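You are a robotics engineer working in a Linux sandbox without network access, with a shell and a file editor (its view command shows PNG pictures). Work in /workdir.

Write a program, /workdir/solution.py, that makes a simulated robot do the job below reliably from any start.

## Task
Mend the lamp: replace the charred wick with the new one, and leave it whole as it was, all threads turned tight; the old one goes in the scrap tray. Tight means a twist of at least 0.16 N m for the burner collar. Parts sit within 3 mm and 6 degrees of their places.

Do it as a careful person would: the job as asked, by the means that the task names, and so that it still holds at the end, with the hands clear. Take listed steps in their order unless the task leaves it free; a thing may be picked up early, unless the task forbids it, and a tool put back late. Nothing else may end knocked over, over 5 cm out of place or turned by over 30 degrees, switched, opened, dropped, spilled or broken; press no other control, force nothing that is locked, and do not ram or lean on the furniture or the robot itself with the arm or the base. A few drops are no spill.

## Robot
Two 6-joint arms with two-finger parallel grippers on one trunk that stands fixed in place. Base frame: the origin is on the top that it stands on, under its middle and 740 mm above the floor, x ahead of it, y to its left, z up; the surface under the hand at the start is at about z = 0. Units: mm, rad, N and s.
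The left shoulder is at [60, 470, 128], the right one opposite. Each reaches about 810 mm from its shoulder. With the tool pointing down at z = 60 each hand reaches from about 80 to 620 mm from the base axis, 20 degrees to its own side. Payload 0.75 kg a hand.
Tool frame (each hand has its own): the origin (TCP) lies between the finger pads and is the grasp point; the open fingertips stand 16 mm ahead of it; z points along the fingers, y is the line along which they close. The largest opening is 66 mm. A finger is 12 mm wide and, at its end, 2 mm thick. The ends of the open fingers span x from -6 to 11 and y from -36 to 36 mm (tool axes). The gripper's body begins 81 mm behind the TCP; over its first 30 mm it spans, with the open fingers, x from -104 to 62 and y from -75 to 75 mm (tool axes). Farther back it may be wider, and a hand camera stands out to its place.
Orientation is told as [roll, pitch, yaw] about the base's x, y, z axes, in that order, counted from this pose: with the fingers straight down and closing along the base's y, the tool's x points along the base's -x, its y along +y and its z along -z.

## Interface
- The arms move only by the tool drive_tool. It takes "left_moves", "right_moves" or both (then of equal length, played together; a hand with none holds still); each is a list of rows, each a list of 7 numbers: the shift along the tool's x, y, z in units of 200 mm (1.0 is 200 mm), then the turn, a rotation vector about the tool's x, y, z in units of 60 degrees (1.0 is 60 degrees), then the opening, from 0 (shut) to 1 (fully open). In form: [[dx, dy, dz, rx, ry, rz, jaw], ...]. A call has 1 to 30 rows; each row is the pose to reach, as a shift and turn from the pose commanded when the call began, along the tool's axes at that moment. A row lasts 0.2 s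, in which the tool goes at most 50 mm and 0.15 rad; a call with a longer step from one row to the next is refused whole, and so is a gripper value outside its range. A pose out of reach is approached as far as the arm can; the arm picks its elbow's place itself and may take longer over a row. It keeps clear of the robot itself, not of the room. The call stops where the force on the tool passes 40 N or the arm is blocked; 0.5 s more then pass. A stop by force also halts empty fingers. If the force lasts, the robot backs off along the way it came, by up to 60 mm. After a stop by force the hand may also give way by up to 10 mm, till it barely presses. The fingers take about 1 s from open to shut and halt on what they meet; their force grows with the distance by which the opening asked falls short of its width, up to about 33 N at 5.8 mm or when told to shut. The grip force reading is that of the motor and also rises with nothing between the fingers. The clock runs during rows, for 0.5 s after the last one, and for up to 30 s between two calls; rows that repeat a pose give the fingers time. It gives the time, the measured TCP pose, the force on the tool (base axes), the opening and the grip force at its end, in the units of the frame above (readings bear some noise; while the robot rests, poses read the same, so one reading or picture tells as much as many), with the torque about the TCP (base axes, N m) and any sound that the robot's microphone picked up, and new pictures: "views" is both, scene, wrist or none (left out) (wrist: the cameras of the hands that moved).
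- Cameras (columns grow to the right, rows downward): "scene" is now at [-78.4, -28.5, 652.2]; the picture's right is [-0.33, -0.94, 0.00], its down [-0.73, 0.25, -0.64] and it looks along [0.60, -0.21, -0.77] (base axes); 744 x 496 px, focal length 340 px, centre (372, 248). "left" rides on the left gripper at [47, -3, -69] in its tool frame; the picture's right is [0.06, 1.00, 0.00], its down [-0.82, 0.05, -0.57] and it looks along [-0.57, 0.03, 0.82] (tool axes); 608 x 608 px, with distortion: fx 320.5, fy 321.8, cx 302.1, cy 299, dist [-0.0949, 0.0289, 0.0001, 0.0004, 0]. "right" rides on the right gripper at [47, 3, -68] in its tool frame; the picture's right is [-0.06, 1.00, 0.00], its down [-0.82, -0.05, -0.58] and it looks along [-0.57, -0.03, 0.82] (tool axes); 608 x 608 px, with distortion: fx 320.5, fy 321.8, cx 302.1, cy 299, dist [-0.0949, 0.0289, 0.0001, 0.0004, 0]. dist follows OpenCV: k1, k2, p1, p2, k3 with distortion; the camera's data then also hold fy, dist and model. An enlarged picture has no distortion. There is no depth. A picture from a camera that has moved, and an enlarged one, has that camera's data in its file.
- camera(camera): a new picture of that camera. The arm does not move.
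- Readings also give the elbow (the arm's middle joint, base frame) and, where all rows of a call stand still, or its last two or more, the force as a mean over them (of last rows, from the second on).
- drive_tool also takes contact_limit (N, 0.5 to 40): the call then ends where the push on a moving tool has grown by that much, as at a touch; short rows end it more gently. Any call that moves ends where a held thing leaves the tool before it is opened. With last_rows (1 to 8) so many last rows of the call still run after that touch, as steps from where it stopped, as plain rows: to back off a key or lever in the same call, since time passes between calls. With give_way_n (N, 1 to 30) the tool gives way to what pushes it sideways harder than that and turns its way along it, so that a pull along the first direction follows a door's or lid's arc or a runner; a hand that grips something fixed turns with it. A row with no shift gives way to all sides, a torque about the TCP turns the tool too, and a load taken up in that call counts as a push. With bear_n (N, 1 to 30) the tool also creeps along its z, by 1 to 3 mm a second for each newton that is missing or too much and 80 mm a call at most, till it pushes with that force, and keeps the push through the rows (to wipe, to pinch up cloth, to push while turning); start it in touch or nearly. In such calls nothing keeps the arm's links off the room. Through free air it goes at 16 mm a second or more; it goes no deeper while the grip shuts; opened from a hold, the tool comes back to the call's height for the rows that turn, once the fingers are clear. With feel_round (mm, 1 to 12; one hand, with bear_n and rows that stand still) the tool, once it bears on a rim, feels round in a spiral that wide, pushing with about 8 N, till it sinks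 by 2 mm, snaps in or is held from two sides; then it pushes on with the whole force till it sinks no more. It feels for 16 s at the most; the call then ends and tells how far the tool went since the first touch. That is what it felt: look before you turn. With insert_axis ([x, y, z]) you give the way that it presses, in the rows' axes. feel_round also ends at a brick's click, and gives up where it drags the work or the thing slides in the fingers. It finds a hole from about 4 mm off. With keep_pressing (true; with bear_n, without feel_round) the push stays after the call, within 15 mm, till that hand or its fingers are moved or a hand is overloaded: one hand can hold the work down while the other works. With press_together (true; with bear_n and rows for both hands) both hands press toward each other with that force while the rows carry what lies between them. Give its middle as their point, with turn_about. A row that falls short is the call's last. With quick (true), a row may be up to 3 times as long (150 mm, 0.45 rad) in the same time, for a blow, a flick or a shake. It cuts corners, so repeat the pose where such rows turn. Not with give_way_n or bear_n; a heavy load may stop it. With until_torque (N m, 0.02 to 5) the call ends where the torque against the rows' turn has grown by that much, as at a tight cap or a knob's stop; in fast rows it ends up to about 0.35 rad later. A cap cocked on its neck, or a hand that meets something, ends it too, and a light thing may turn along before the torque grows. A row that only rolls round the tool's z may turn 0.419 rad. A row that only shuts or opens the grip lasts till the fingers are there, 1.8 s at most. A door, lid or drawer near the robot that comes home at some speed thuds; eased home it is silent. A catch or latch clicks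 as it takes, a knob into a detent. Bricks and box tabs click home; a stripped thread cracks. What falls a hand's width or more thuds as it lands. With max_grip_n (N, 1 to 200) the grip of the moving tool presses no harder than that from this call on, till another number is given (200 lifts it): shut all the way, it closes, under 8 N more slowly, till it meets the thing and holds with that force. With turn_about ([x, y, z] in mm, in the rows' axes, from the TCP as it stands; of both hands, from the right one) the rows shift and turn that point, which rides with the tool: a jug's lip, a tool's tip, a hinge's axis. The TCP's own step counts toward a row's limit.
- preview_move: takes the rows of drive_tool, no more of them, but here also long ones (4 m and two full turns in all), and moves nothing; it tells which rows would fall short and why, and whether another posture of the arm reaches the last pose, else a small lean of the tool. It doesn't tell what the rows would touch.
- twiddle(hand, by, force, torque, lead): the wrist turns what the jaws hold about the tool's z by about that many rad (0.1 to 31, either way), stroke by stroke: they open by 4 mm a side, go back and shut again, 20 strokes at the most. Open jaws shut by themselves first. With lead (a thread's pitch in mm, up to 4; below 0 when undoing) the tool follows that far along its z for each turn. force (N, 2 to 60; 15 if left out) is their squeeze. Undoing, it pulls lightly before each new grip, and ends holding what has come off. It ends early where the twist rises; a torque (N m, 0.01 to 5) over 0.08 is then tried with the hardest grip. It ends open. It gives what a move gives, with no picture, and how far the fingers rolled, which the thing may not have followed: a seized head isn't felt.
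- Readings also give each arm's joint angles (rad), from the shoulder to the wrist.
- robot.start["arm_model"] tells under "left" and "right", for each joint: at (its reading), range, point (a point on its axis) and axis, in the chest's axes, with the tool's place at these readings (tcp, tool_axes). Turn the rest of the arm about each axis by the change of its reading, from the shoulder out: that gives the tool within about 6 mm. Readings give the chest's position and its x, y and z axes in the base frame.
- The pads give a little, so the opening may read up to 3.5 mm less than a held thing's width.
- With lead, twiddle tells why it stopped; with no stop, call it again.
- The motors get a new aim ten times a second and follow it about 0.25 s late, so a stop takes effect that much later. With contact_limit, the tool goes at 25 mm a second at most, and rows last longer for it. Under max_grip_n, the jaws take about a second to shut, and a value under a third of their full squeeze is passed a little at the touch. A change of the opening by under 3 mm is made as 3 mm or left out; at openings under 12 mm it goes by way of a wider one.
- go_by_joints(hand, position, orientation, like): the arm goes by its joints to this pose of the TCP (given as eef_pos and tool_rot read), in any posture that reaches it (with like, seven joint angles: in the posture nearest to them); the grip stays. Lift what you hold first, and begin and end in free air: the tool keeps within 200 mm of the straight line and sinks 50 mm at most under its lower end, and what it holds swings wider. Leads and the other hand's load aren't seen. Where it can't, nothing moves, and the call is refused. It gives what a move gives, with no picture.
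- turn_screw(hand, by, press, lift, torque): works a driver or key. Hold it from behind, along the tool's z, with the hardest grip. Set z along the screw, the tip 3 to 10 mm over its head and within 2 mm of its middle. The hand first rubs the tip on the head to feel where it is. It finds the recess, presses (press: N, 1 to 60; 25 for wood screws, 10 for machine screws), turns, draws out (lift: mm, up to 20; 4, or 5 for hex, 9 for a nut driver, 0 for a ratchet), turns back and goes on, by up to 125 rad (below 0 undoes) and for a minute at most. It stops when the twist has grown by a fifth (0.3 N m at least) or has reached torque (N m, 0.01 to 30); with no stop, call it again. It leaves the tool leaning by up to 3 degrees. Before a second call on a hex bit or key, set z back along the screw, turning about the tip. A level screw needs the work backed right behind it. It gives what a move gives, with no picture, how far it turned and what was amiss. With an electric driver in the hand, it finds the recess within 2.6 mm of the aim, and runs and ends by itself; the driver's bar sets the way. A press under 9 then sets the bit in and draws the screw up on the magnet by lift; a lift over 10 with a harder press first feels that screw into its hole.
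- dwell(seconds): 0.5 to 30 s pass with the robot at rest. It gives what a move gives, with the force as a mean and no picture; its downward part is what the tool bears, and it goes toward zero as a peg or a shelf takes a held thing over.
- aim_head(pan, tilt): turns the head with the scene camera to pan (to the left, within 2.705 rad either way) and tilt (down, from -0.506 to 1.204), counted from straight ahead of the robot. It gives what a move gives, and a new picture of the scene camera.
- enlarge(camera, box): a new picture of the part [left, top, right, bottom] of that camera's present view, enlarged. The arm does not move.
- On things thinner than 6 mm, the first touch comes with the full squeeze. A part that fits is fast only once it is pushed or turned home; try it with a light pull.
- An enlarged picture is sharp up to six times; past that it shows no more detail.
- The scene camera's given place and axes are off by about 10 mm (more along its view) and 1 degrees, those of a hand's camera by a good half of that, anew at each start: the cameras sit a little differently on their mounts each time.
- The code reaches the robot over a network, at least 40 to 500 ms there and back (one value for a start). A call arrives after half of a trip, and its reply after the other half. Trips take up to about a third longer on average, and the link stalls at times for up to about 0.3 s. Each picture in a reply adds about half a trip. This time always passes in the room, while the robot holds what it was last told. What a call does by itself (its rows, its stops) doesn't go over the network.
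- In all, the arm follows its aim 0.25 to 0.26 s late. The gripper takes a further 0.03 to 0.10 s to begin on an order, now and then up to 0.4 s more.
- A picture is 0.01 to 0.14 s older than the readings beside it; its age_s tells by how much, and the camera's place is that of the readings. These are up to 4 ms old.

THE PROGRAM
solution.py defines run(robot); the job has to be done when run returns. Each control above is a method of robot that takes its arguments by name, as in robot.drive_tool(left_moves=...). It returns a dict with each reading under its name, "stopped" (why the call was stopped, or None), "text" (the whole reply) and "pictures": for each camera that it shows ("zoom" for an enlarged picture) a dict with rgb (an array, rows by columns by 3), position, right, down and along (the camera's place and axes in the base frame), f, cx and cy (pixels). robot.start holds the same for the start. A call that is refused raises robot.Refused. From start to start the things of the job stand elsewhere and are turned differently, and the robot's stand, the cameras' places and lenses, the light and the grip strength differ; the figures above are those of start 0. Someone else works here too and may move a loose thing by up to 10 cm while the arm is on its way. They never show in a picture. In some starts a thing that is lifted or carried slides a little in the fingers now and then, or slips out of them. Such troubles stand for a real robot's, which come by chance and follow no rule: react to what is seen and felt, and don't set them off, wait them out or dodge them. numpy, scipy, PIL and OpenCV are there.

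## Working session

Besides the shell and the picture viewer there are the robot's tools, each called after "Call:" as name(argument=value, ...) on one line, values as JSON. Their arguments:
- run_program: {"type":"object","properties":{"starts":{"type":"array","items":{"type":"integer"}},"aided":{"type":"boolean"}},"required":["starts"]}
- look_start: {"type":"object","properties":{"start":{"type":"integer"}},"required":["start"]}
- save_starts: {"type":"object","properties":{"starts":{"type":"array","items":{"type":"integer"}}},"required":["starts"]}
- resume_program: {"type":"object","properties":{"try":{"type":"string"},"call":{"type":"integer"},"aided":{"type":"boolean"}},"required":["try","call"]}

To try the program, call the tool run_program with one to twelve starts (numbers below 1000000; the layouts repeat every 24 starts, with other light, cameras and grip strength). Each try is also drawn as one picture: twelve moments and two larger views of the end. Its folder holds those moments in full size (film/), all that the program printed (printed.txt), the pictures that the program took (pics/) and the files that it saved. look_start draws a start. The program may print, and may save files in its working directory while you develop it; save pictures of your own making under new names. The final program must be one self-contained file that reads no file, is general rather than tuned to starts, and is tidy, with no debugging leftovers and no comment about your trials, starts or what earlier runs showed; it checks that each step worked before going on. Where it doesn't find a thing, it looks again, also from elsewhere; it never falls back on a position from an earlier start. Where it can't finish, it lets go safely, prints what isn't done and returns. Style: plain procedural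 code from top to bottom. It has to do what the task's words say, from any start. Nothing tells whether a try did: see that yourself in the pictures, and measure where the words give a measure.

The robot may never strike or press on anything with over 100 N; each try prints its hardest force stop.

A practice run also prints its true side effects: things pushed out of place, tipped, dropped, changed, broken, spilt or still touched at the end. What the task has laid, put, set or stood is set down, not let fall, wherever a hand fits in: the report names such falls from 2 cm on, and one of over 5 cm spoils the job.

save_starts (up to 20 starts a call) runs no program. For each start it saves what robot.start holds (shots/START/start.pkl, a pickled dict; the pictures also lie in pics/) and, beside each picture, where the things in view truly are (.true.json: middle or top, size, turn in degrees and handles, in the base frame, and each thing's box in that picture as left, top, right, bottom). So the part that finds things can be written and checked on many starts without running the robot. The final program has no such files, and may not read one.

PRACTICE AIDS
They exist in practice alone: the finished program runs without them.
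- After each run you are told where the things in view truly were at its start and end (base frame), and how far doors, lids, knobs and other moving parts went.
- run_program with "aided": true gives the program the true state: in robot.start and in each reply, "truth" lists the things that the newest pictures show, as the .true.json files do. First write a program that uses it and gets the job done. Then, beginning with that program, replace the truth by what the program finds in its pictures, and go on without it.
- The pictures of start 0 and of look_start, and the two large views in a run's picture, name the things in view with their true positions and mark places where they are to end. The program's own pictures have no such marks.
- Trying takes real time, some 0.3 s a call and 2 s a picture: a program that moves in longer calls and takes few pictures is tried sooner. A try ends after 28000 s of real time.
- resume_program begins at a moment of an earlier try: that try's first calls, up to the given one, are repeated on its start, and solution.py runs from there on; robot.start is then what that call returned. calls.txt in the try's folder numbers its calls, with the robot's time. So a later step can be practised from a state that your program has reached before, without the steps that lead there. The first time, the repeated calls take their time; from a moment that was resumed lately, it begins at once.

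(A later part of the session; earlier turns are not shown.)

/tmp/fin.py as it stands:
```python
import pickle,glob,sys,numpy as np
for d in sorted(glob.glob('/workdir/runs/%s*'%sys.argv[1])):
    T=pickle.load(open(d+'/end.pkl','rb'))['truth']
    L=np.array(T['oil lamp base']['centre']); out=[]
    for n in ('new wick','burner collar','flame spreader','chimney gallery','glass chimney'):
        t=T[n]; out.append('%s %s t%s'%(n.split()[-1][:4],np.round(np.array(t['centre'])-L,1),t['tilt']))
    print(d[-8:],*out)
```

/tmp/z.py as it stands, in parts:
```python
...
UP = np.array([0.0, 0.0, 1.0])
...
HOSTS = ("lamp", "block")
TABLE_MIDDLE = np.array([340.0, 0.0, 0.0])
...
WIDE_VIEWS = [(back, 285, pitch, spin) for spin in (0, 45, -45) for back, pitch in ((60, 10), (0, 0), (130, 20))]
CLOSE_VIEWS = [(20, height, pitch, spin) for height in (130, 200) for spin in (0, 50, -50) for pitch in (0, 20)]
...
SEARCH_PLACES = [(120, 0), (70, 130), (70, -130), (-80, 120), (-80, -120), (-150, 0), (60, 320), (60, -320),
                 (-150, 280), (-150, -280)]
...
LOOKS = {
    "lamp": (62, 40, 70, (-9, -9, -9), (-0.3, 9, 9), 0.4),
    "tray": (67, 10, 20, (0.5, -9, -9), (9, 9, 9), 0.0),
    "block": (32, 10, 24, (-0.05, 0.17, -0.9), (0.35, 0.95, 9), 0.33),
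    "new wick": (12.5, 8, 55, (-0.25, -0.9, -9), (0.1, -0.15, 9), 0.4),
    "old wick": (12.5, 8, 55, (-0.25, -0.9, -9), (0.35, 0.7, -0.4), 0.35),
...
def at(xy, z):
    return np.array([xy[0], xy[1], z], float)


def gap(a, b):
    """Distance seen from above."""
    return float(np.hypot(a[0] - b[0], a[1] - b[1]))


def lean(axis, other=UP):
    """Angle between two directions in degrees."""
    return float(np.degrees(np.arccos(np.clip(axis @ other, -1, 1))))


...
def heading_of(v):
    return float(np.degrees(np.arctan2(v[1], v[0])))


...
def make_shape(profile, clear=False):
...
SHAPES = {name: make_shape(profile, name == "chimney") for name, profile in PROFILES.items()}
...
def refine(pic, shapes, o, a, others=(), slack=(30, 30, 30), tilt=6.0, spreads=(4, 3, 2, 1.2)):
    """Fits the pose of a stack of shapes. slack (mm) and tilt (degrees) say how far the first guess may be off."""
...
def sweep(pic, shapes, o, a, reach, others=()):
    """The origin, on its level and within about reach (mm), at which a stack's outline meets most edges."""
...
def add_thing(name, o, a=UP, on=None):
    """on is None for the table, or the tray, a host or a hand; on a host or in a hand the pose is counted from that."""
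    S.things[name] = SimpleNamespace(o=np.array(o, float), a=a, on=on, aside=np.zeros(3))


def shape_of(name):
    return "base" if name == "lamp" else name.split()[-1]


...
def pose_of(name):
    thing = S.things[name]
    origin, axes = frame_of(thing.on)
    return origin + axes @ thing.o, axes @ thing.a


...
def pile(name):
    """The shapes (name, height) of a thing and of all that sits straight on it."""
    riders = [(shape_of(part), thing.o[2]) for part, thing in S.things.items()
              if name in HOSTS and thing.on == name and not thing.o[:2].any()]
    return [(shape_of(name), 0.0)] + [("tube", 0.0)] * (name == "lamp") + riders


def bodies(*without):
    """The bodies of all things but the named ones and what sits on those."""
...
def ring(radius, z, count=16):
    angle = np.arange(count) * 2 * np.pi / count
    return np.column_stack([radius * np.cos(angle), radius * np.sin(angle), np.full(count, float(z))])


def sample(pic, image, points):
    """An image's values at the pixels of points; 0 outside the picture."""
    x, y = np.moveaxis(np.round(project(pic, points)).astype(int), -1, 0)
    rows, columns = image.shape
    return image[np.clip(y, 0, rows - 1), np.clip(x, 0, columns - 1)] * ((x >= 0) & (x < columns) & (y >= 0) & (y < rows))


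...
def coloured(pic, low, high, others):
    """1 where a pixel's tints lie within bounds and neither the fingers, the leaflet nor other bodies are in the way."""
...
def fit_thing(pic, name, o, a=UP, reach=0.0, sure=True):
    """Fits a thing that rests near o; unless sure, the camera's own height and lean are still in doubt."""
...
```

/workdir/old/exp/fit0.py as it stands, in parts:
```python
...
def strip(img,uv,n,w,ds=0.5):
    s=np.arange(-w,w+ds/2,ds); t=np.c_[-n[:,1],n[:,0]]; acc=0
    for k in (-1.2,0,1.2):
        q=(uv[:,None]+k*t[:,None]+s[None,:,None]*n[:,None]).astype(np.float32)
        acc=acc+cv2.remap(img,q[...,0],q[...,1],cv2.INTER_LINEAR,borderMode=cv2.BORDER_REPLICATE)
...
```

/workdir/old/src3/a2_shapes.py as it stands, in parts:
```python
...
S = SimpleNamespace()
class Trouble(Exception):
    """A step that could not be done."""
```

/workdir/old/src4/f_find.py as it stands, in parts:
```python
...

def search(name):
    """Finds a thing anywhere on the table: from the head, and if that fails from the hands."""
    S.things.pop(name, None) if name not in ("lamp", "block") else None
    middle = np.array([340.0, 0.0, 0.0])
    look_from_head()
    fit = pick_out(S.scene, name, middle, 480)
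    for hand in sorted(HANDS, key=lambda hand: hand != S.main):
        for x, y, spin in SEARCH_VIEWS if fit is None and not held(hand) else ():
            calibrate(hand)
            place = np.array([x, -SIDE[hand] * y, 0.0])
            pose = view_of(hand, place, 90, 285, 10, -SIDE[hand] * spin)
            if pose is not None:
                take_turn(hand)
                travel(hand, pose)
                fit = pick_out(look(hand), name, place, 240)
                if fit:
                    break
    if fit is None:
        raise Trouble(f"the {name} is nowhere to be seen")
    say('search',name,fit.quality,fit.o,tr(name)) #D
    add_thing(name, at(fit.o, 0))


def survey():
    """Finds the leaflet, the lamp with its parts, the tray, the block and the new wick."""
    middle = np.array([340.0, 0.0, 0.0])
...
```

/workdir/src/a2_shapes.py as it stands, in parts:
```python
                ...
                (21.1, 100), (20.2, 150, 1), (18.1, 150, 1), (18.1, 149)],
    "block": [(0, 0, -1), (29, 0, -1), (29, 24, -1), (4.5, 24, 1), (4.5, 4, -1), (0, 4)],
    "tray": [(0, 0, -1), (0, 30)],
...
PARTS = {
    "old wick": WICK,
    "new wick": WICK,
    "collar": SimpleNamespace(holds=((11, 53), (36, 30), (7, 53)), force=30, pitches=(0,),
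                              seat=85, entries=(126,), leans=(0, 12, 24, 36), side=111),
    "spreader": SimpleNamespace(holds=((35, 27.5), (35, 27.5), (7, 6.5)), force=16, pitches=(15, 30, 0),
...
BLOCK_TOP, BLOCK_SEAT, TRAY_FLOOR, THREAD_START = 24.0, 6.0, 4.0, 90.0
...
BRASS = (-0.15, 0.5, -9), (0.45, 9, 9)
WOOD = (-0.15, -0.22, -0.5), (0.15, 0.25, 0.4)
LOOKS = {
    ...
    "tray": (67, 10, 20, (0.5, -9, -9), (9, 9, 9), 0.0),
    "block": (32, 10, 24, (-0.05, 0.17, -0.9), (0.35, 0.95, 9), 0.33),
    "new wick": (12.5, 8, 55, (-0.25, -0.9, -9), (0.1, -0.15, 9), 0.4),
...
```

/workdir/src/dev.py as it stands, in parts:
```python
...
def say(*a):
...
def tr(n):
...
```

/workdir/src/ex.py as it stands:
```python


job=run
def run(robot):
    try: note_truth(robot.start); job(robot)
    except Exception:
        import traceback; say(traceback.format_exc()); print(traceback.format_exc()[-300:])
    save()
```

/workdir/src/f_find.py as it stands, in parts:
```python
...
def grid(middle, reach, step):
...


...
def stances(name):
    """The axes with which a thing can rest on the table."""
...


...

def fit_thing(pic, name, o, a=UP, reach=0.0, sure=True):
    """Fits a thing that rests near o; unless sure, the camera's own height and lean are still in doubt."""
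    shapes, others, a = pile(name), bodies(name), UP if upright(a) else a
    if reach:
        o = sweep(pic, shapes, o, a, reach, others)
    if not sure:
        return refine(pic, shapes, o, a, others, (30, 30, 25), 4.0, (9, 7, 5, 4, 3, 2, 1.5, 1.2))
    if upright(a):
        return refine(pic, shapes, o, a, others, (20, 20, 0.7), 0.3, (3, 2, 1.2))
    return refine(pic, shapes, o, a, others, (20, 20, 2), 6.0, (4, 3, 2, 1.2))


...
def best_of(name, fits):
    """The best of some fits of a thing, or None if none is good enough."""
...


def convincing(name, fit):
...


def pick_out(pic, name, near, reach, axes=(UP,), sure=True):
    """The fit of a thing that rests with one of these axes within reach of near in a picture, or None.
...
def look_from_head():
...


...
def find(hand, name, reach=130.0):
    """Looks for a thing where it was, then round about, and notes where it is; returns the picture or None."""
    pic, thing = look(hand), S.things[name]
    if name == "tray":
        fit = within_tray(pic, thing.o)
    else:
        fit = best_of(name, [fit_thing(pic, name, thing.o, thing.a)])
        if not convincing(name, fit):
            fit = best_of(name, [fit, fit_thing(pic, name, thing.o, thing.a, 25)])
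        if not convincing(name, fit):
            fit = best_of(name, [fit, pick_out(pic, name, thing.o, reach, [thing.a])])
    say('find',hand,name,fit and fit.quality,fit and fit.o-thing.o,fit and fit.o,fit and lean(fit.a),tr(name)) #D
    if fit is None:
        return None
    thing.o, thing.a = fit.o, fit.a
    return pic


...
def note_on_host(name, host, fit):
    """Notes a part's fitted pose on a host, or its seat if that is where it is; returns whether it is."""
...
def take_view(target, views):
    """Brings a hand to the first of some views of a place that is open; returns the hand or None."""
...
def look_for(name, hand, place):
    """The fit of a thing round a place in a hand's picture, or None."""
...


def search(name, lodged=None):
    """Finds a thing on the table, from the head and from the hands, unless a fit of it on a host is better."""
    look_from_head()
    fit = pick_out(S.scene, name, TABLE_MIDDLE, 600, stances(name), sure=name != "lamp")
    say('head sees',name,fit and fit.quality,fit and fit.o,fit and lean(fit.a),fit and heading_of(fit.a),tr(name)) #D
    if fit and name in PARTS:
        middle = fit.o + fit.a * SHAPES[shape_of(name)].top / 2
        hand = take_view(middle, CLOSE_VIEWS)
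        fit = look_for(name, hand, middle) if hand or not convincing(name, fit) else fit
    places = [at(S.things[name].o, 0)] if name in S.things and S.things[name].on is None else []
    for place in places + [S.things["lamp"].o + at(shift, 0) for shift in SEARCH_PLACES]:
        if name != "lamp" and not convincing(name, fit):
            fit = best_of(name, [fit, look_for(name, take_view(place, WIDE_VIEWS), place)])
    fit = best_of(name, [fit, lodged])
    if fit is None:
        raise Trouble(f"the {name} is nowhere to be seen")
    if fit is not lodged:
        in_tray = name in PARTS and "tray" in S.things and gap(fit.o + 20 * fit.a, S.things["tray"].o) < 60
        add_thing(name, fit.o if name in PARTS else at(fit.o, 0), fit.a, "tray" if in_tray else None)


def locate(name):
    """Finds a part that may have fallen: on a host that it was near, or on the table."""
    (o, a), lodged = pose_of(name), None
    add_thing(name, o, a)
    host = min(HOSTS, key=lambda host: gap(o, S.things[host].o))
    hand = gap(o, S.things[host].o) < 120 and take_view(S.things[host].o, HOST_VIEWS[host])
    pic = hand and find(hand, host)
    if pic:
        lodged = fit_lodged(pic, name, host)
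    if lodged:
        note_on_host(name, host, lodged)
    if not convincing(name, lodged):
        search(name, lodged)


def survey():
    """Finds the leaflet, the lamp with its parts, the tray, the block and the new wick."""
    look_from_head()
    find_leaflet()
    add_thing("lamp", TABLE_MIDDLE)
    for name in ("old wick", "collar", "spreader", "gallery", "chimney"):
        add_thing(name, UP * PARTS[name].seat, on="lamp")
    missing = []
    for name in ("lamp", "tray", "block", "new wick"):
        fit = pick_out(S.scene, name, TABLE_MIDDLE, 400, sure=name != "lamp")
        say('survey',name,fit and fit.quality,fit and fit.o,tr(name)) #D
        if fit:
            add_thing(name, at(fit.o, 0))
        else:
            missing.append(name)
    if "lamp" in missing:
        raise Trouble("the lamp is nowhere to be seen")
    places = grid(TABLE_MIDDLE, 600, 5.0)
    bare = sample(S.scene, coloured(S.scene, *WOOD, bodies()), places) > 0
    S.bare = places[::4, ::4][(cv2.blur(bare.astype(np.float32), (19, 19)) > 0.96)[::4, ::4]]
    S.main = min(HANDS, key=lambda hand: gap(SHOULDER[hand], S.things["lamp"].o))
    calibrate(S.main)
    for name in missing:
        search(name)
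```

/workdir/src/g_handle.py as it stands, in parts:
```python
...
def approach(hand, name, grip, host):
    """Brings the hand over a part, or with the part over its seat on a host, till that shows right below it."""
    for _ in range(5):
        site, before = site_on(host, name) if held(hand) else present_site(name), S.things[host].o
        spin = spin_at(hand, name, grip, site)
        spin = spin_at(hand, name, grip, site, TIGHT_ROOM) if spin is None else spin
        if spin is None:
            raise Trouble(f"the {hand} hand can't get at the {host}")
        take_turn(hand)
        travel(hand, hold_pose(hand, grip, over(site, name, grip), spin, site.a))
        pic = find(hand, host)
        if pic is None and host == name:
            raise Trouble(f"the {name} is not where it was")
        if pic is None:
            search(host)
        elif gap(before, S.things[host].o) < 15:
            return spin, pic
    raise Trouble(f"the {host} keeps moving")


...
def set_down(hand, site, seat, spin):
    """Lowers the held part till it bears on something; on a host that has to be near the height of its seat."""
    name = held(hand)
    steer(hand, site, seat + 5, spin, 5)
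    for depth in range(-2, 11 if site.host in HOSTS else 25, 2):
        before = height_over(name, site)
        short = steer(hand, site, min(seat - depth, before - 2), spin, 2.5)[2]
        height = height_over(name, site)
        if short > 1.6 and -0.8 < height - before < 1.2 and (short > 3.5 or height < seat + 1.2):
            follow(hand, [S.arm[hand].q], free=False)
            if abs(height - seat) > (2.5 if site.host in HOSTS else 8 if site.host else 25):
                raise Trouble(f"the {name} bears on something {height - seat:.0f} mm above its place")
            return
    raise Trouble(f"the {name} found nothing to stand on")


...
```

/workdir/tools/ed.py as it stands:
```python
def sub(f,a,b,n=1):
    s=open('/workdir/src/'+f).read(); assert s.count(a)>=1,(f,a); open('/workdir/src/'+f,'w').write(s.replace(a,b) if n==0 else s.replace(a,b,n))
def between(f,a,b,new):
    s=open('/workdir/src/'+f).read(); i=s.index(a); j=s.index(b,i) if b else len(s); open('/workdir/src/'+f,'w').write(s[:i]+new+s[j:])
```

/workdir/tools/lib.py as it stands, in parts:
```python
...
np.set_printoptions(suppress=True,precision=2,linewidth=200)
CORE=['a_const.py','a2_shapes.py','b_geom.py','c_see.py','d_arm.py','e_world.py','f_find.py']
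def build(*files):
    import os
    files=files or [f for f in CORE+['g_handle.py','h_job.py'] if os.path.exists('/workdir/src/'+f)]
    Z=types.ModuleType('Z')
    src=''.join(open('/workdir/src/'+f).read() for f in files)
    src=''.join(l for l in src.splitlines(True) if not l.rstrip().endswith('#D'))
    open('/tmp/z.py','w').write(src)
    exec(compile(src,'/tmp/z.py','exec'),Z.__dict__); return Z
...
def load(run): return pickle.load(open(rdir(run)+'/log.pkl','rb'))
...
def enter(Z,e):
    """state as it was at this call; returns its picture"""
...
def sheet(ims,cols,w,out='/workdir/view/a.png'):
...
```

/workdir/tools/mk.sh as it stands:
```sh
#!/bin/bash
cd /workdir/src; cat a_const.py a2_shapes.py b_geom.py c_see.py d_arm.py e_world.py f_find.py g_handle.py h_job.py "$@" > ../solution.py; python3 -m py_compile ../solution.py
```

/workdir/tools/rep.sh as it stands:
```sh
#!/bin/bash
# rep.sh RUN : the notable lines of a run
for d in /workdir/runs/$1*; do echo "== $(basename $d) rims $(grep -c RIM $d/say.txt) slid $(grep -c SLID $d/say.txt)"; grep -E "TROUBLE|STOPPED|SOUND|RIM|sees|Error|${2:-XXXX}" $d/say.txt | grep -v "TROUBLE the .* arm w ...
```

View /workdir/view/a.png

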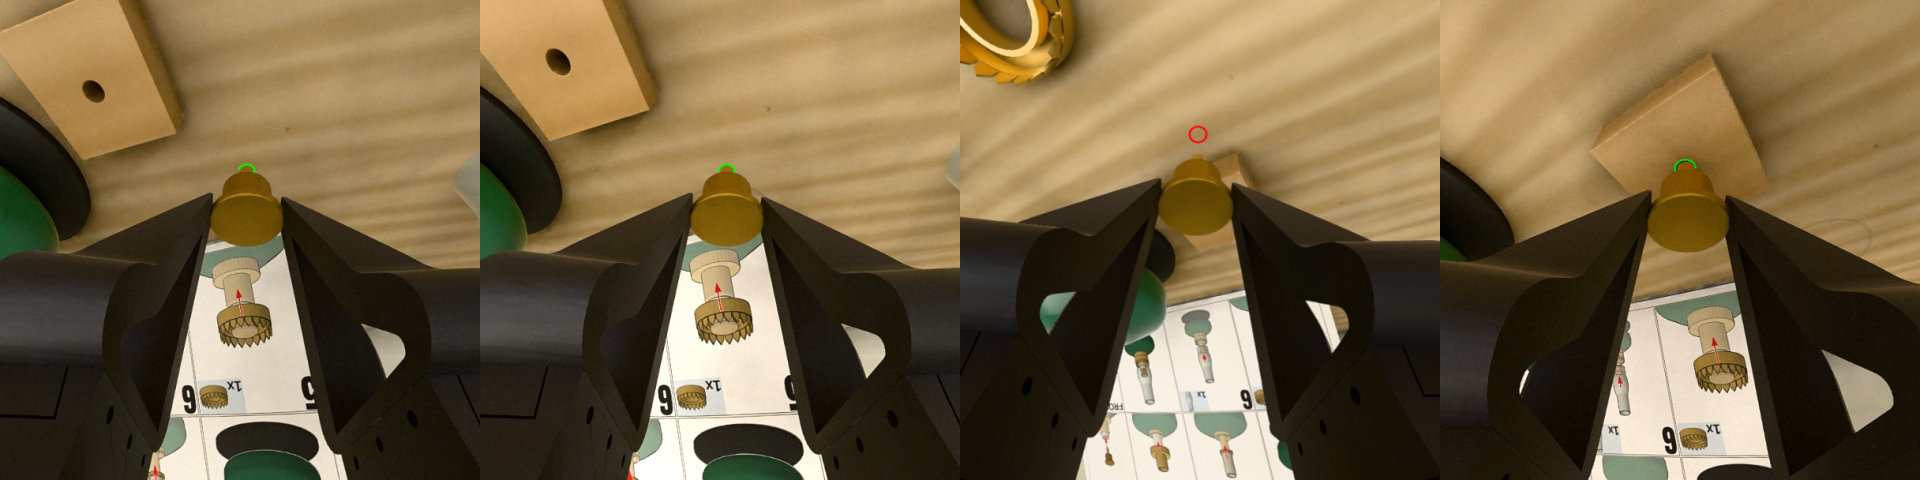

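```bash
cd /workdir/tools; cat > /tmp/d5.py <<'EOF'
from lib import *
Z=build(); ims=[]
def dark(pic,o): 
    return np.percentile(Z.sample(pic,pic['tint'][...,2],o+Z.ring(2.8,24)),25)
for d in sorted(glob.glob('/workdir/runs/02[89]*')):
    L=pickle.load(open(d+'/log.pkl','rb')); out=[]
    for k,e in enumerate(L[:-1]):
        if e['name']=='enlarge' and k<14 and 'block' in L[k+1]['S']['things'] and 'block' not in e['S']['things']:
            pic=enter(Z,e); out.append('H%.1f'%dark(pic,L[k+1]['S']['things']['block'].o))
        if e['name']=='camera' and 'spreader' in e['S']['things'] and e['S']['things']['spreader'].on in Z.HANDS and k<260 and ('approach' in e['chain'] or 'steer' in e['chain']) :
            pic=enter(Z,e); f=Z.fit_thing(pic,'block',L[k+1]['S']['things']['block'].o)
            if f.quality>.33: out.append('%.1f%s'%(dark(pic,f.o),'a' if 'approach' in e['chain'] else ''))
    print(d[-7:],*out)
L=load('029_start71')
for k in range(134,146):
    if L[k]['pics']:
        pic=enter(Z,L[k]); m=Z.coloured(pic,*Z.LOOKS['block'][3:5],Z.bodies('block')); im=pic['rgb'].copy(); im[m>0]=im[m>0]*.5+np.array([127,0,127]); print(k+1,L[k]['name']); 
        if L[k]['name']!='camera': ims.append(im)
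sheet(ims[:4],2,744)
EOF
PYTHONPATH=$PYTHONPATH:. python3 /tmp/d5.py
```

```text
start58 H-1.5 -1.9a -1.9 -1.9 -1.9 -1.9 -1.9 -1.1
start59 H-1.4 -1.8a -1.7 -1.7 -1.1
start60 H-1.5 -1.8a -1.8 -1.8 -1.8 -1.8 -1.9
start61 H-1.5 -1.7a -1.6 -1.7 -1.6 -1.8 -1.7 -1.4
start63 H-1.5 -1.8a -1.8 -1.8 -1.1
start64 H-1.5 -1.8a -1.8a -1.9 -1.9 -1.8 -1.2
start65 H-1.5 -1.9a -1.9 -2.0 -1.1
start66 H-1.4 -1.8a -1.8 -1.7 -1.1
start67 H-1.5 -1.8a -1.9 -1.9 -2.0 -1.9 -1.9 -1.2
start68 H-1.4 -1.9a -1.9 -1.9
start70 H-1.4 -1.8a -1.8 -1.8 -1.8 -1.1
start86 H-1.5 -1.8a -1.8a -1.8 -1.9 -1.8 -1.1
start69 H-1.5 -1.9a -2.0 -2.0 -2.0 -2.0 -2.0
start71 H-1.4 -1.1a -1.0a -1.2a -1.7a -1.8 -1.8 -1.1
start72 H-1.5 -1.7a -1.7a -1.8 -1.7 -1.8 -1.6 -1.0 -1.8a -1.7 -1.7 -1.6 -1.7 -1.8 -1.8 -1.2
135 camera
137 camera
139 camera
141 aim_head
142 enlarge
143 enlarge
144 enlarge
146 camera
```

View /workdir/view/a.png

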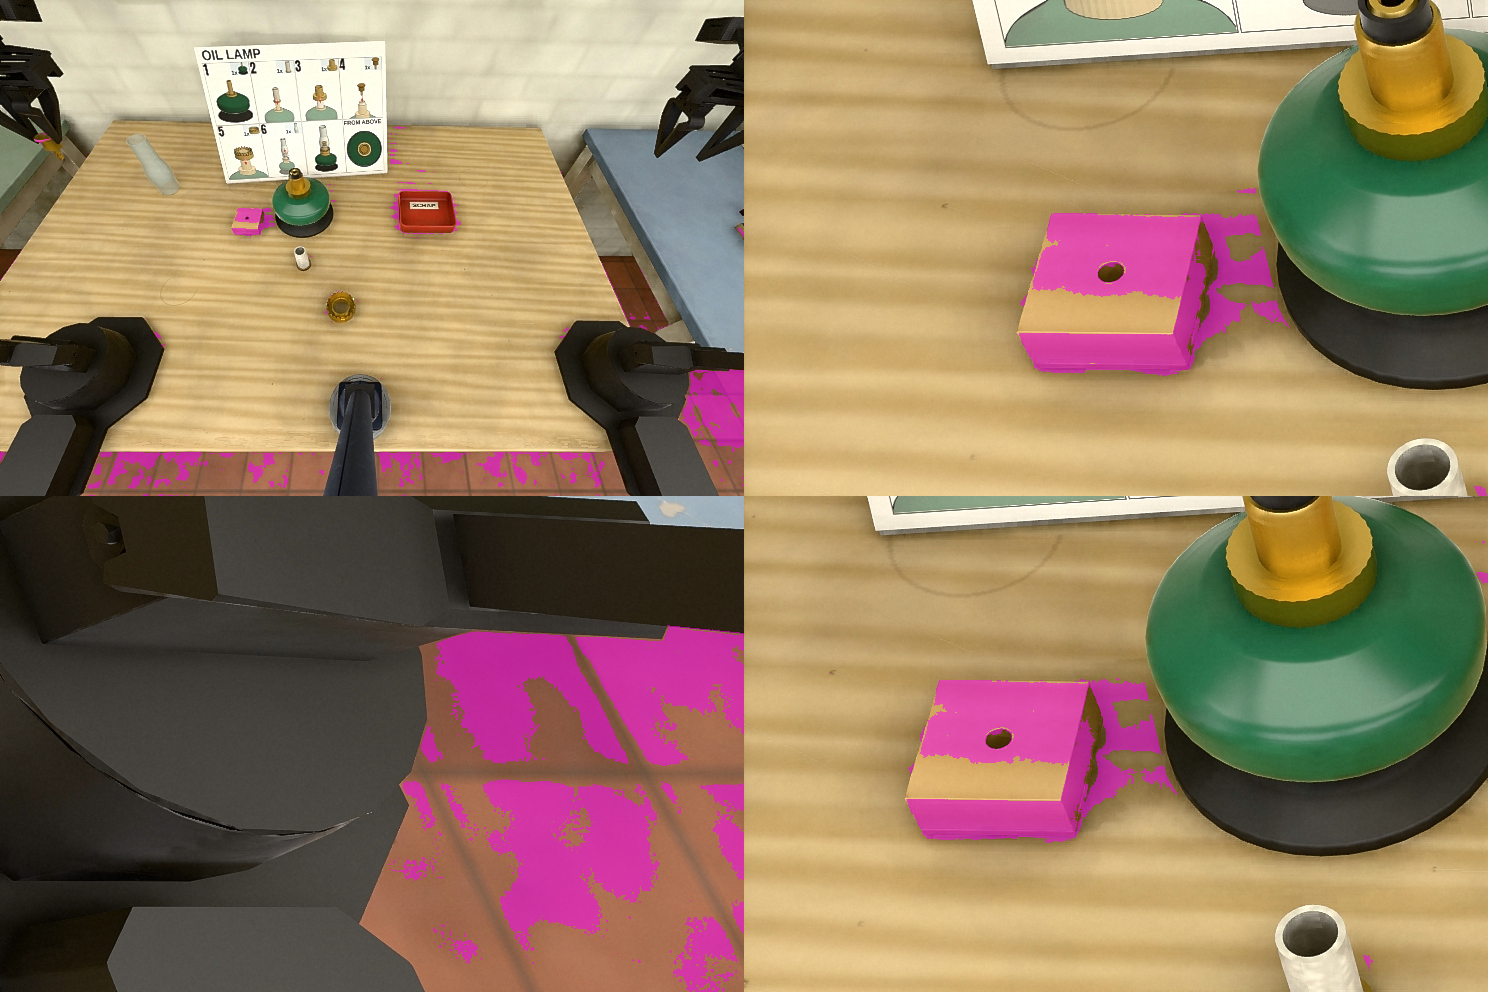

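```bash
cd /workdir/tools; cat > /tmp/e5.py <<'EOF'
from ed import *
sub('f_find.py','''def fit_thing(pic, name, o, a=UP, reach=0.0, sure=True):''','''def fit_hole(pic, o, reach):
    """Fits the empty block by its hole, which is the most distinct dark spot within reach of o."""
    places, others = grid(at(o, 0), reach, 1.5).reshape(-1, 3), bodies("block")
    dark, dim = coloured(pic, *HOLE, others), pic["tint"][..., 2] < -0.8
    score = (sum(sample(pic, dark, places + point) for point in ring(2.5, BLOCK_TOP, 8))
             - sum(sample(pic, dim, places + point) for point in ring(9, BLOCK_TOP, 8)))
    fit = refine(pic, pile("block"), places[score.argmax()], UP, others, (20, 20, 0.05), 0.1, (4, 3, 2, 1.2))
    fit.quality *= sample(pic, dark, fit.o + ring(2.8, BLOCK_TOP)).mean() > 0.2
    return fit


def fit_thing(pic, name, o, a=UP, reach=0.0, sure=True):''')
sub('f_find.py','''    if reach:
        o = sweep(''','''    if name == "block" and len(shapes) == 1:
        return fit_hole(pic, o, reach)
    if reach:
        o = sweep(''')
sub('a2_shapes.py','WOOD = (','HOLE = (-9, -9, -9), (9, 9, -1.15)\nWOOD = (')
sub('f_find.py','''            fit = best_of(name, [fit, fit_thing(pic, name, thing.o, thing.a, 25)])''','''            fit = best_of(name, [fit, fit_thing(pic, name, thing.o, thing.a, reach if name == "block" else 25)])''')
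sub('g_handle.py','''(2.5 if site.host in HOSTS else 8 if site.host else 25)''','''{"lamp": 2.5, "block": 5, "tray": 8}.get(site.host, 25)''')
sub('g_handle.py','''bears on something {height - seat:.0f} mm above its place''','''comes to rest {height - seat:+.0f} mm from its height''')
between('f_find.py','def search(name, lodged=None):','def locate(name)','''def search(name):
    """The best fit of a thing on the table, from the head and then from the hands, or None."""
    look_from_head()
    fit = pick_out(S.scene, name, TABLE_MIDDLE, 600, stances(name), sure=name != "lamp")
    say('head sees',name,fit and fit.quality,fit and fit.o,fit and lean(fit.a),fit and heading_of(fit.a),tr(name)) #D
    places = [at(pose_of(name)[0], 0)] if name in S.things else []
    if fit and name in PARTS:
        add_thing(name, fit.o, fit.a)
        middle = fit.o + fit.a * SHAPES[shape_of(name)].top / 2
        hand = take_view(middle, CLOSE_VIEWS)
        fit = look_for(name, hand, middle) if hand or not convincing(name, fit) else fit
    for place in places + [S.things["lamp"].o + at(shift, 0) for shift in SEARCH_PLACES]:
        if name != "lamp" and not convincing(name, fit):
            fit = best_of(name, [fit, look_for(name, take_view(place, WIDE_VIEWS), place)])
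    return fit


def note_on_table(name, fit):
    if fit is None:
        raise Trouble(f"the {name} is nowhere to be seen")
    in_tray = name in PARTS and "tray" in S.things and gap(fit.o + 20 * fit.a, S.things["tray"].o) < 60
    add_thing(name, fit.o if name in PARTS else at(fit.o, 0), fit.a, "tray" if in_tray else None)


''')
sub('f_find.py','''    if lodged:
        note_on_host(name, host, lodged)
    if not convincing(name, lodged):
        search(name, lodged)
''','''    if lodged:
        note_on_host(name, host, lodged)
    fit = lodged if convincing(name, lodged) else best_of(name, [lodged, search(name)])
    if fit and fit is lodged:
        note_on_host(name, host, fit)
    else:
        note_on_table(name, fit)
''')
sub('f_find.py','''    for name in missing:
        search(name)''','''    for name in missing:
        note_on_table(name, search(name))''')
sub('g_handle.py','''            search(host)''','''            note_on_table(host, search(host))''')
EOF
PYTHONPATH=$PYTHONPATH:. python3 /tmp/e5.py; cat > /tmp/d5.py <<'EOF'
from lib import *
Z=build(); ims=[]
for d in sorted(glob.glob('/workdir/runs/02[89]*')):
    L=pickle.load(open(d+'/log.pkl','rb')); out=[]
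    for k,e in enumerate(L[:-1]):
        if e['name']=='enlarge' and k<14 and 'block' in L[k+1]['S']['things'] and 'block' not in e['S']['things']:
            pic=enter(Z,e); o=L[k+1]['S']['things']['block'].o; f=Z.fit_thing(pic,'block',o+[12,-15,0],Z.UP,32); out.append('H%.2f/%.1f'%(f.quality,Z.gap(f.o,o)))
        if e['name']=='camera' and 'spreader' in e['S']['things'] and e['S']['things']['spreader'].on in Z.HANDS and k<260 and ('approach' in e['chain'] or 'steer' in e['chain']) :
            pic=enter(Z,e); o=L[k+1]['S']['things']['block'].o; A='approach' in e['chain']; f=Z.fit_thing(pic,'block',o+np.array([50,-60,0])*A,Z.UP,130*A)
            if f.quality>.33 or A: out.append('%.2f/%.1f%s'%(f.quality,Z.gap(f.o,o),'a'*A))
    print(d[-7:],*out)
L=load('029_start71'); pic=enter(Z,L[141]); f=Z.fit_thing(pic,'block',np.array([405,285,0.]),Z.UP,32); print(f.quality,f.o)
EOF
PYTHONPATH=$PYTHONPATH:. python3 /tmp/d5.py
```

```text
start58 H0.83/0.0 0.63/0.2a 0.60/0.3 0.53/0.4 0.57/0.6 0.54/0.7 0.55/0.8
start59 H0.70/0.0 0.51/0.2a 0.54/0.5
start60 H0.74/0.0 0.48/0.2a 0.49/0.4 0.52/0.5 0.48/0.6 0.48/0.6
start61 H0.71/0.1 0.48/0.2a 0.45/0.5 0.51/0.7 0.53/0.7 0.49/0.9
start63 H0.71/0.1 0.55/0.2a 0.57/0.3 0.53/0.4
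start64 H0.78/0.0 0.55/0.3a 0.43/0.4a 0.55/0.5
start65 H0.70/0.0 0.61/0.2a 0.60/0.3 0.57/0.4
start66 H0.70/0.0 0.56/0.5a 0.57/0.3 0.56/0.4
start67 H0.77/0.0 0.55/0.2a 0.58/0.3 0.57/0.4 0.55/0.5 0.55/0.7
start68 H0.69/0.0 0.57/0.2a 0.58/0.3 0.54/0.4
start70 H0.75/0.0 0.67/0.1a 0.62/0.4 0.59/0.4 0.58/0.7
start86 H0.78/0.0 0.66/0.2a 0.60/0.3a 0.57/0.5 0.54/0.7
start69 H0.75/0.0 0.00/206.2a 0.56/0.2a 0.58/0.3 0.56/0.3 0.57/0.4 0.57/0.5 0.57/0.5
start71 H0.71/0.0 0.51/86.5a 0.35/93.9a 0.43/94.5a 0.00/206.2a 0.85/95.4a 0.00/199.3a 0.00/96.8a 0.00/95.1a 0.50/41.0a 0.56/0.2a 0.58/0.3 0.55/0.4
start72 H0.70/0.1 0.67/0.3a 0.56/0.4a 0.58/0.6 0.58/0.8 0.57/1.0 0.57/1.1a 0.60/1.4 0.57/1.5 0.58/1.7 0.59/1.9 0.57/2.1 0.00/202.0a
0.7295765892221725 [399.67 294.53   0.  ]
```

```bash
cd /workdir/tools; cat > /tmp/d6.py <<'EOF'
from lib import *
Z=build(); C=[]
for d in sorted(glob.glob('/workdir/runs/028*')):
    L=pickle.load(open(d+'/log.pkl','rb'))
    for k,e in enumerate(L[:-1]):
        if e['name']=='camera' and 'spreader' in e['S']['things'] and e['S']['things']['spreader'].on in Z.HANDS and k<260 and 'approach' in e['chain']:
            C.append((e,L[k+1]['S']['things']['block'].o))
for r in (4.3,4.5,4.65,4.8,5.0):
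    Z.SHAPES['block']=Z.make_shape([(0, 0, -1), (29, 0, -1), (29, 24, -1), (r, 24, 1), (r, 4, -1), (0, 4)])
    q=[Z.fit_thing(enter(Z,e),'block',o).quality for e,o in C]; print(r,np.round(q,2))
EOF
PYTHONPATH=$PYTHONPATH:. python3 /tmp/d6.py
```

```text
4.3 [0.41 0.35 0.47 0.33 0.39 0.4  0.47 0.42 0.42 0.45 0.38 0.48 0.47 0.41]
4.5 [0.62 0.52 0.48 0.48 0.55 0.55 0.43 0.61 0.56 0.55 0.57 0.67 0.66 0.6 ]
4.65 [0.76 0.69 0.66 0.65 0.71 0.7  0.59 0.75 0.71 0.72 0.73 0.79 0.78 0.74]
4.8 [0.84 0.82 0.8  0.78 0.82 0.8  0.74 0.84 0.82 0.83 0.84 0.86 0.85 0.84]
5.0 [0.85 0.87 0.85 0.87 0.87 0.86 0.86 0.86 0.86 0.86 0.86 0.84 0.85 0.85]
```

```bash
cd /workdir/tools; cat > /tmp/e6.py <<'EOF'
from ed import *
sub('a2_shapes.py','(4.5, 24, 1), (4.5, 4, -1)','(4.95, 24, 1), (4.95, 4, -1)')
sub('a2_shapes.py','(0.35, 0.95, 9), 0.33),','(0.35, 0.95, 9), 0.4),')
EOF
PYTHONPATH=$PYTHONPATH:. python3 /tmp/e6.py; PYTHONPATH=$PYTHONPATH:. python3 /tmp/d5.py | cut -c1-100; ./mk.sh dev.py ex.py x6.py; mkdir -p ../old/src7; cp ../src/*.py ../old/src7/
```

```text
start58 H0.85/0.0 0.86/0.3a 0.79/0.8 0.73/1.0 0.75/1.1 0.71/1.2 0.73/1.3
start59 H0.80/0.1 0.88/0.3a 0.86/0.8
start60 H0.83/0.1 0.86/0.4a 0.79/0.7 0.69/1.0 0.66/1.1 0.68/1.2
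start61 H0.81/0.1 0.86/0.4a 0.83/0.8 0.73/1.3 0.74/1.5
start63 H0.80/0.0 0.87/0.4a 0.81/0.8 0.72/1.0
start64 H0.78/0.0 0.86/0.4a 0.84/0.6a 0.83/1.0
start65 H0.78/0.1 0.87/0.3a 0.82/0.8
start66 H0.80/0.1 0.87/0.5a 0.84/0.7 0.75/0.9
start67 H0.83/0.0 0.87/0.3a 0.81/0.7 0.76/0.9 0.76/1.0 0.74/1.2
start68 H0.78/0.0 0.87/0.2a 0.84/0.7
start70 H0.82/0.0 0.86/0.2a 0.85/0.5 0.76/1.0 0.77/1.1
start86 H0.80/0.0 0.86/0.3a 0.86/0.4a 0.83/0.9 0.75/1.2
start69 H0.86/0.0 0.00/206.2a 0.87/0.3a 0.82/0.8 0.74/0.8 0.70/1.0
start71 H0.81/0.1 0.87/86.1a 0.84/93.7a 0.80/93.9a 0.00/206.2a 0.83/95.4a 0.00/199.3a 0.00/96.8a 0.0
start72 H0.81/0.1 0.88/0.3a 0.85/0.5a 0.85/0.8 0.78/1.3 0.76/1.5 0.87/1.3a 0.83/1.7 0.81/2.0 0.81/2.
0.8357157157538943 [399.7  294.54   0.  ]
```

Call:
run_program(starts=[73,74,75,76], aided=true)

```text
start 73: the program ran to its end; ended at 1119 s after 674 calls; force stops 0; side effects: none; picture: runs/030_start73/film.png
truly, at the start (base frame, mm): oil lamp base middle [238.0, 98.0, 71.0], turned -91.0 degrees; new wick middle [168.0, -67.0, 28.0], turned -29.0 degrees; flame spreader middle [238.0, 98.0, 142.0], turned -91.0 degrees; chimney gallery middle [238.0, 98.0, 111.0], turned -91.0 degrees; glass chimney middle [238.0, 98.0, 178.0], turned -91.0 degrees; burner collar middle [238.0, 98.0, 108.0], turned -91.0 degrees; charred wick middle [238.0, 98.0, 113.0], turned -91.0 degrees; scrap tray top [349.0, -234.0, 4.0], turned -94.0 degrees; spreader block middle [350.0, 220.0, 12.0], turned -90.0 degrees; scrap tray middle [349.0, -234.0, 15.0], turned -94.0 degrees; lamp leaflet middle [578.0, 92.0, 133.0], turned -81.0 degrees
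truly, at the end (base frame, mm): oil lamp base middle [238.0, 98.0, 71.0], turned -91.0 degrees; new wick middle [238.0, 98.0, 113.0], turned 2.0 degrees; flame spreader middle [239.0, 98.0, 142.0], turned -122.0 degrees; chimney gallery middle [239.0, 98.0, 111.0], turned -89.0 degrees; glass chimney middle [239.0, 98.0, 178.0], turned -86.0 degrees; burner collar middle [238.0, 98.0, 108.0], turned -45.0 degrees; charred wick middle [345.0, -230.0, 32.0], turned -98.0 degrees; scrap tray top [349.0, -233.0, 4.0], turned -94.0 degrees; scrap tray middle [349.0, -233.0, 15.0], turned -94.0 degrees; spreader block middle [349.0, 220.0, 12.0], turned -90.0 degrees
The lamp has its new wick and is whole again; the charred wick is in the scrap tray.

start 74: the program ran to its end; ended at 1216 s after 757 calls; force stops 0; side effects: none; picture: runs/030_start74/film.png
truly, at the start (base frame, mm): oil lamp base middle [231.0, 56.0, 71.0], turned -86.0 degrees; new wick middle [254.0, -74.0, 28.0], turned 91.0 degrees; flame spreader middle [231.0, 56.0, 142.0], turned -86.0 degrees; chimney gallery middle [231.0, 56.0, 111.0], turned -86.0 degrees; glass chimney middle [231.0, 56.0, 178.0], turned -86.0 degrees; burner collar middle [231.0, 56.0, 108.0], turned -86.0 degrees; charred wick middle [231.0, 56.0, 113.0], turned -86.0 degrees; scrap tray top [230.0, -264.0, 4.0], turned -115.0 degrees; spreader block middle [350.0, 220.0, 12.0], turned -90.0 degrees; scrap tray middle [230.0, -264.0, 15.0], turned -115.0 degrees; lamp leaflet middle [617.0, -32.0, 133.0], turned -87.0 degrees
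truly, at the end (base frame, mm): oil lamp base middle [231.0, 58.0, 71.0], turned -86.0 degrees; new wick middle [232.0, 57.0, 113.0], turned 99.0 degrees; flame spreader middle [231.0, 57.0, 142.0], turned -92.0 degrees; chimney gallery middle [232.0, 58.0, 111.0], turned -86.0 degrees; glass chimney middle [232.0, 58.0, 178.0], turned -86.0 degrees; burner collar middle [231.0, 58.0, 108.0], turned -157.0 degrees; charred wick middle [236.0, -265.0, 32.0], turned -97.0 degrees; scrap tray top [230.0, -264.0, 4.0], turned -115.0 degrees; scrap tray middle [230.0, -264.0, 15.0], turned -115.0 degrees; spreader block middle [350.0, 220.0, 12.0], turned -90.0 degrees
The lamp has its new wick and is whole again; the charred wick is in the scrap tray.

start 75: the program ran to its end; ended at 1120 s after 698 calls; force stops 0; side effects: none; picture: runs/030_start75/film.png
truly, at the start (base frame, mm): oil lamp base middle [249.0, 171.0, 71.0], turned -119.0 degrees; new wick middle [436.0, 161.0, 28.0], turned -55.0 degrees; flame spreader middle [249.0, 171.0, 142.0], turned -119.0 degrees; chimney gallery middle [249.0, 171.0, 111.0], turned -119.0 degrees; glass chimney middle [249.0, 171.0, 178.0], turned -119.0 degrees; burner collar middle [249.0, 171.0, 108.0], turned -119.0 degrees; charred wick middle [249.0, 171.0, 113.0], turned -119.0 degrees; scrap tray top [321.0, -200.0, 4.0], turned -105.0 degrees; spreader block middle [400.0, 270.0, 12.0], turned -90.0 degrees; scrap tray middle [321.0, -200.0, 15.0], turned -105.0 degrees
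truly, at the end (base frame, mm): oil lamp base middle [249.0, 171.0, 71.0], turned -119.0 degrees; new wick middle [249.0, 171.0, 113.0], turned -74.0 degrees; flame spreader middle [248.0, 171.0, 142.0], turned -119.0 degrees; chimney gallery middle [249.0, 171.0, 111.0], turned -114.0 degrees; glass chimney middle [250.0, 171.0, 178.0], turned -122.0 degrees; burner collar middle [249.0, 171.0, 108.0], turned -11.0 degrees; charred wick middle [325.0, -203.0, 32.0], turned -139.0 degrees; scrap tray top [322.0, -200.0, 4.0], turned -105.0 degrees; spreader block middle [401.0, 269.0, 12.0], turned -90.0 degrees; scrap tray middle [322.0, -200.0, 15.0], turned -105.0 degrees
The lamp has its new wick and is whole again; the charred wick is in the scrap tray.

start 76: the program ran to its end; ended at 1166 s after 700 calls; force stops 0; side effects: none; picture: runs/030_start76/film.png
truly, at the start (base frame, mm): oil lamp base middle [319.0, 123.0, 71.0], turned -92.0 degrees; new wick middle [457.0, -30.0, 28.0], turned 14.0 degrees; flame spreader middle [319.0, 123.0, 142.0], turned -92.0 degrees; chimney gallery middle [319.0, 123.0, 111.0], turned -92.0 degrees; glass chimney middle [319.0, 123.0, 178.0], turned -92.0 degrees; burner collar middle [319.0, 123.0, 108.0], turned -92.0 degrees; charred wick middle [319.0, 123.0, 113.0], turned -92.0 degrees; scrap tray top [327.0, -202.0, 4.0], turned -108.0 degrees; spreader block middle [400.0, 270.0, 12.0], turned -90.0 degrees; lamp leaflet middle [616.0, 230.0, 133.0], turned -88.0 degrees; scrap tray middle [327.0, -202.0, 15.0], turned -108.0 degrees
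truly, at the end (base frame, mm): oil lamp base middle [319.0, 123.0, 71.0], turned -92.0 degrees; new wick middle [319.0, 123.0, 113.0], turned 47.0 degrees; flame spreader middle [320.0, 123.0, 142.0], turned -94.0 degrees; chimney gallery middle [320.0, 123.0, 111.0], turned -95.0 degrees; glass chimney middle [320.0, 123.0, 178.0], turned -92.0 degrees; burner collar middle [319.0, 123.0, 108.0], turned 9.0 degrees; charred wick middle [332.0, -202.0, 32.0], turned -137.0 degrees; scrap tray top [327.0, -202.0, 4.0], turned -108.0 degrees; spreader block middle [400.0, 270.0, 12.0], turned -90.0 degrees; scrap tray middle [327.0, -202.0, 15.0], turned -108.0 degrees
The lamp has its new wick and is whole again; the charred wick is in the scrap tray.
```

```bash
cd /workdir/tools; ./rep.sh 030 | cut -c1-150; python3 /tmp/fin.py 030 | cut -c1-140; grep -h "load" ../runs/030*/say.txt | grep SLID | awk '{print}' | python3 -c "
import sys,re,numpy as np
for l in sys.stdin:
    m=re.search(r'load (.*?) q (\S+) \[(.*?)\] (\S+)',l); v=np.array(m[3].split(),float)
    if np.linalg.norm(v)>3 or float(m[4])>5: print(l[:140].strip())
"
```

```text
== 030_start73 rims 1 slid 4
[102 203s] head sees block 0.82 [351.5 215.8 -0. ] 0.00 26.41 true [350 220   0] y-90 t0
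[287 507s] head sees tray 0.76 [ 355. -230.  0.] 0.00 0.00 true [ 349 -234    0] y-94 t0
[348 614s] TROUBLE the collar is not where it was
[357 627s] head sees collar 0.51 [218.4 274.6 -1.2] 0.22 -162.12 true [213 279   0] y57 t0
[359 642s] hand sees collar [218.3 274.6 21.8] left 0.69 [221.1 279.7 -0.5] 0.07 161.02 true [213 279   0] y57 t0
[385 684s] RIM collar 126 [-0.4 0.3 0. ] [ 0.3 -0.2 2.7]
== 030_start74 rims 2 slid 9
[100 203s] head sees block 0.82 [367.2 214.  0. ] 0.00 -152.05 true [350 220   0] y-90 t0
[318 526s] STOPPED  row 13 (right hand): the held thing left the tool
[348 595s] head sees tray 0.75 [ 245. -275.  0.] 0.00 0.00 true [ 230 -264    0] y-115 t0
[434 734s] RIM collar 126 [-0. -0.2 0. ] [0.1 0.2 2. ]
[445 749s] RIM collar 126 [-0.1 -0.3 0. ] [ 0.1 -0.5 2.2]
[693 1095s] TROUBLE the chimney is not where it was
[702 1106s] head sees chimney 0.35 [377.8 472.9 -0.1] 0.64 124.71 true [359 480   0] y-19 t0
[704 1123s] hand sees chimney [377.3 473.6 74.9] left 0.36 [362.6 479.  -0.6] 0.53 31.80 true [359 480   0] y-19 t0
== 030_start75 rims 0 slid 16
[28 41s] head sees block None None None None true [400 270   0] y-90 t0
[30 46s] hand sees block [375.4 168.7  0. ] left 0.84 [406. 269.8 -0. ] 0.00 2.37 true [400 270   0] y-90 t0
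[321 539s] head sees tray 0.77 [ 330. -205.  0.] 0.00 0.00 true [ 321 -200    0] y-105 t0
[396 656s] TROUBLE the collar is not where it was
[405 672s] head sees collar 0.60 [ 99. 139.8 -0.8] 0.18 -123.38 true [ 94 143   0] y-66 t0
[407 688s] hand sees collar [ 99. 139.8 22.2] left 0.70 [100.5 140.3 -0.5] 0.17 -155.89 true [ 94 143   0] y-66 t0
[566 917s] head sees block 0.58 [404.7 265.  -0.1] 0.05 27.14 true [402 270   0] y-90 t0
== 030_start76 rims 0 slid 11
[30 56s] head sees lamp 0.68 [323.2 117.4 -2.9] 1.00 1.53 true [319 123   0] y-92 t0
[320 561s] head sees tray 0.75 [ 335. -210.  0.] 0.00 0.00 true [ 327 -202    0] y-108 t0
[604 1011s] head sees lamp 0.72 [322.9 117.5 -2.9] 1.23 3.73 true [319 123   0] y-92 t0
_start73 wick [ 0.  0. 42.] t0 coll [ 0.  0. 37.] t0 spre [ 1.  0. 71.] t0 gall [ 1.  0. 40.] t0 chim [  1.   0. 107.] t0
_start74 wick [ 1. -1. 42.] t0 coll [ 0.  0. 37.] t0 spre [ 0. -1. 71.] t0 gall [ 1.  0. 40.] t0 chim [  1.   0. 107.] t0
_start75 wick [ 0.  0. 42.] t0 coll [ 0.  0. 37.] t0 spre [-1.  0. 71.] t0 gall [ 0.  0. 40.] t0 chim [  1.   0. 107.] t0
_start76 wick [ 0.  0. 42.] t0 coll [ 0.  0. 37.] t0 spre [ 1.  0. 71.] t0 gall [ 1.  0. 40.] t0 chim [  1.   0. 107.] t0
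[321 527s] load old wick q 0.36/0.70 [21.7 -1.3 30.7] 13.4 SLID w 0.00 [246.6 52.9 150.5] true [232  58  85] y-79 t0
[129 230s] load spreader q 0.61/0.75 [ 2.6 -0.1 -1.5] 4.6 SLID w 27.40 [408.8 268.4  8. ] true [401 269   6] y-92 t1
[122 234s] load spreader q 0.58/0.70 [ 2. -0.2 -0.9] 5.1 SLID w 27.60 [403.7 264.6 20.1] true [399 271  20] y-71 t1
```

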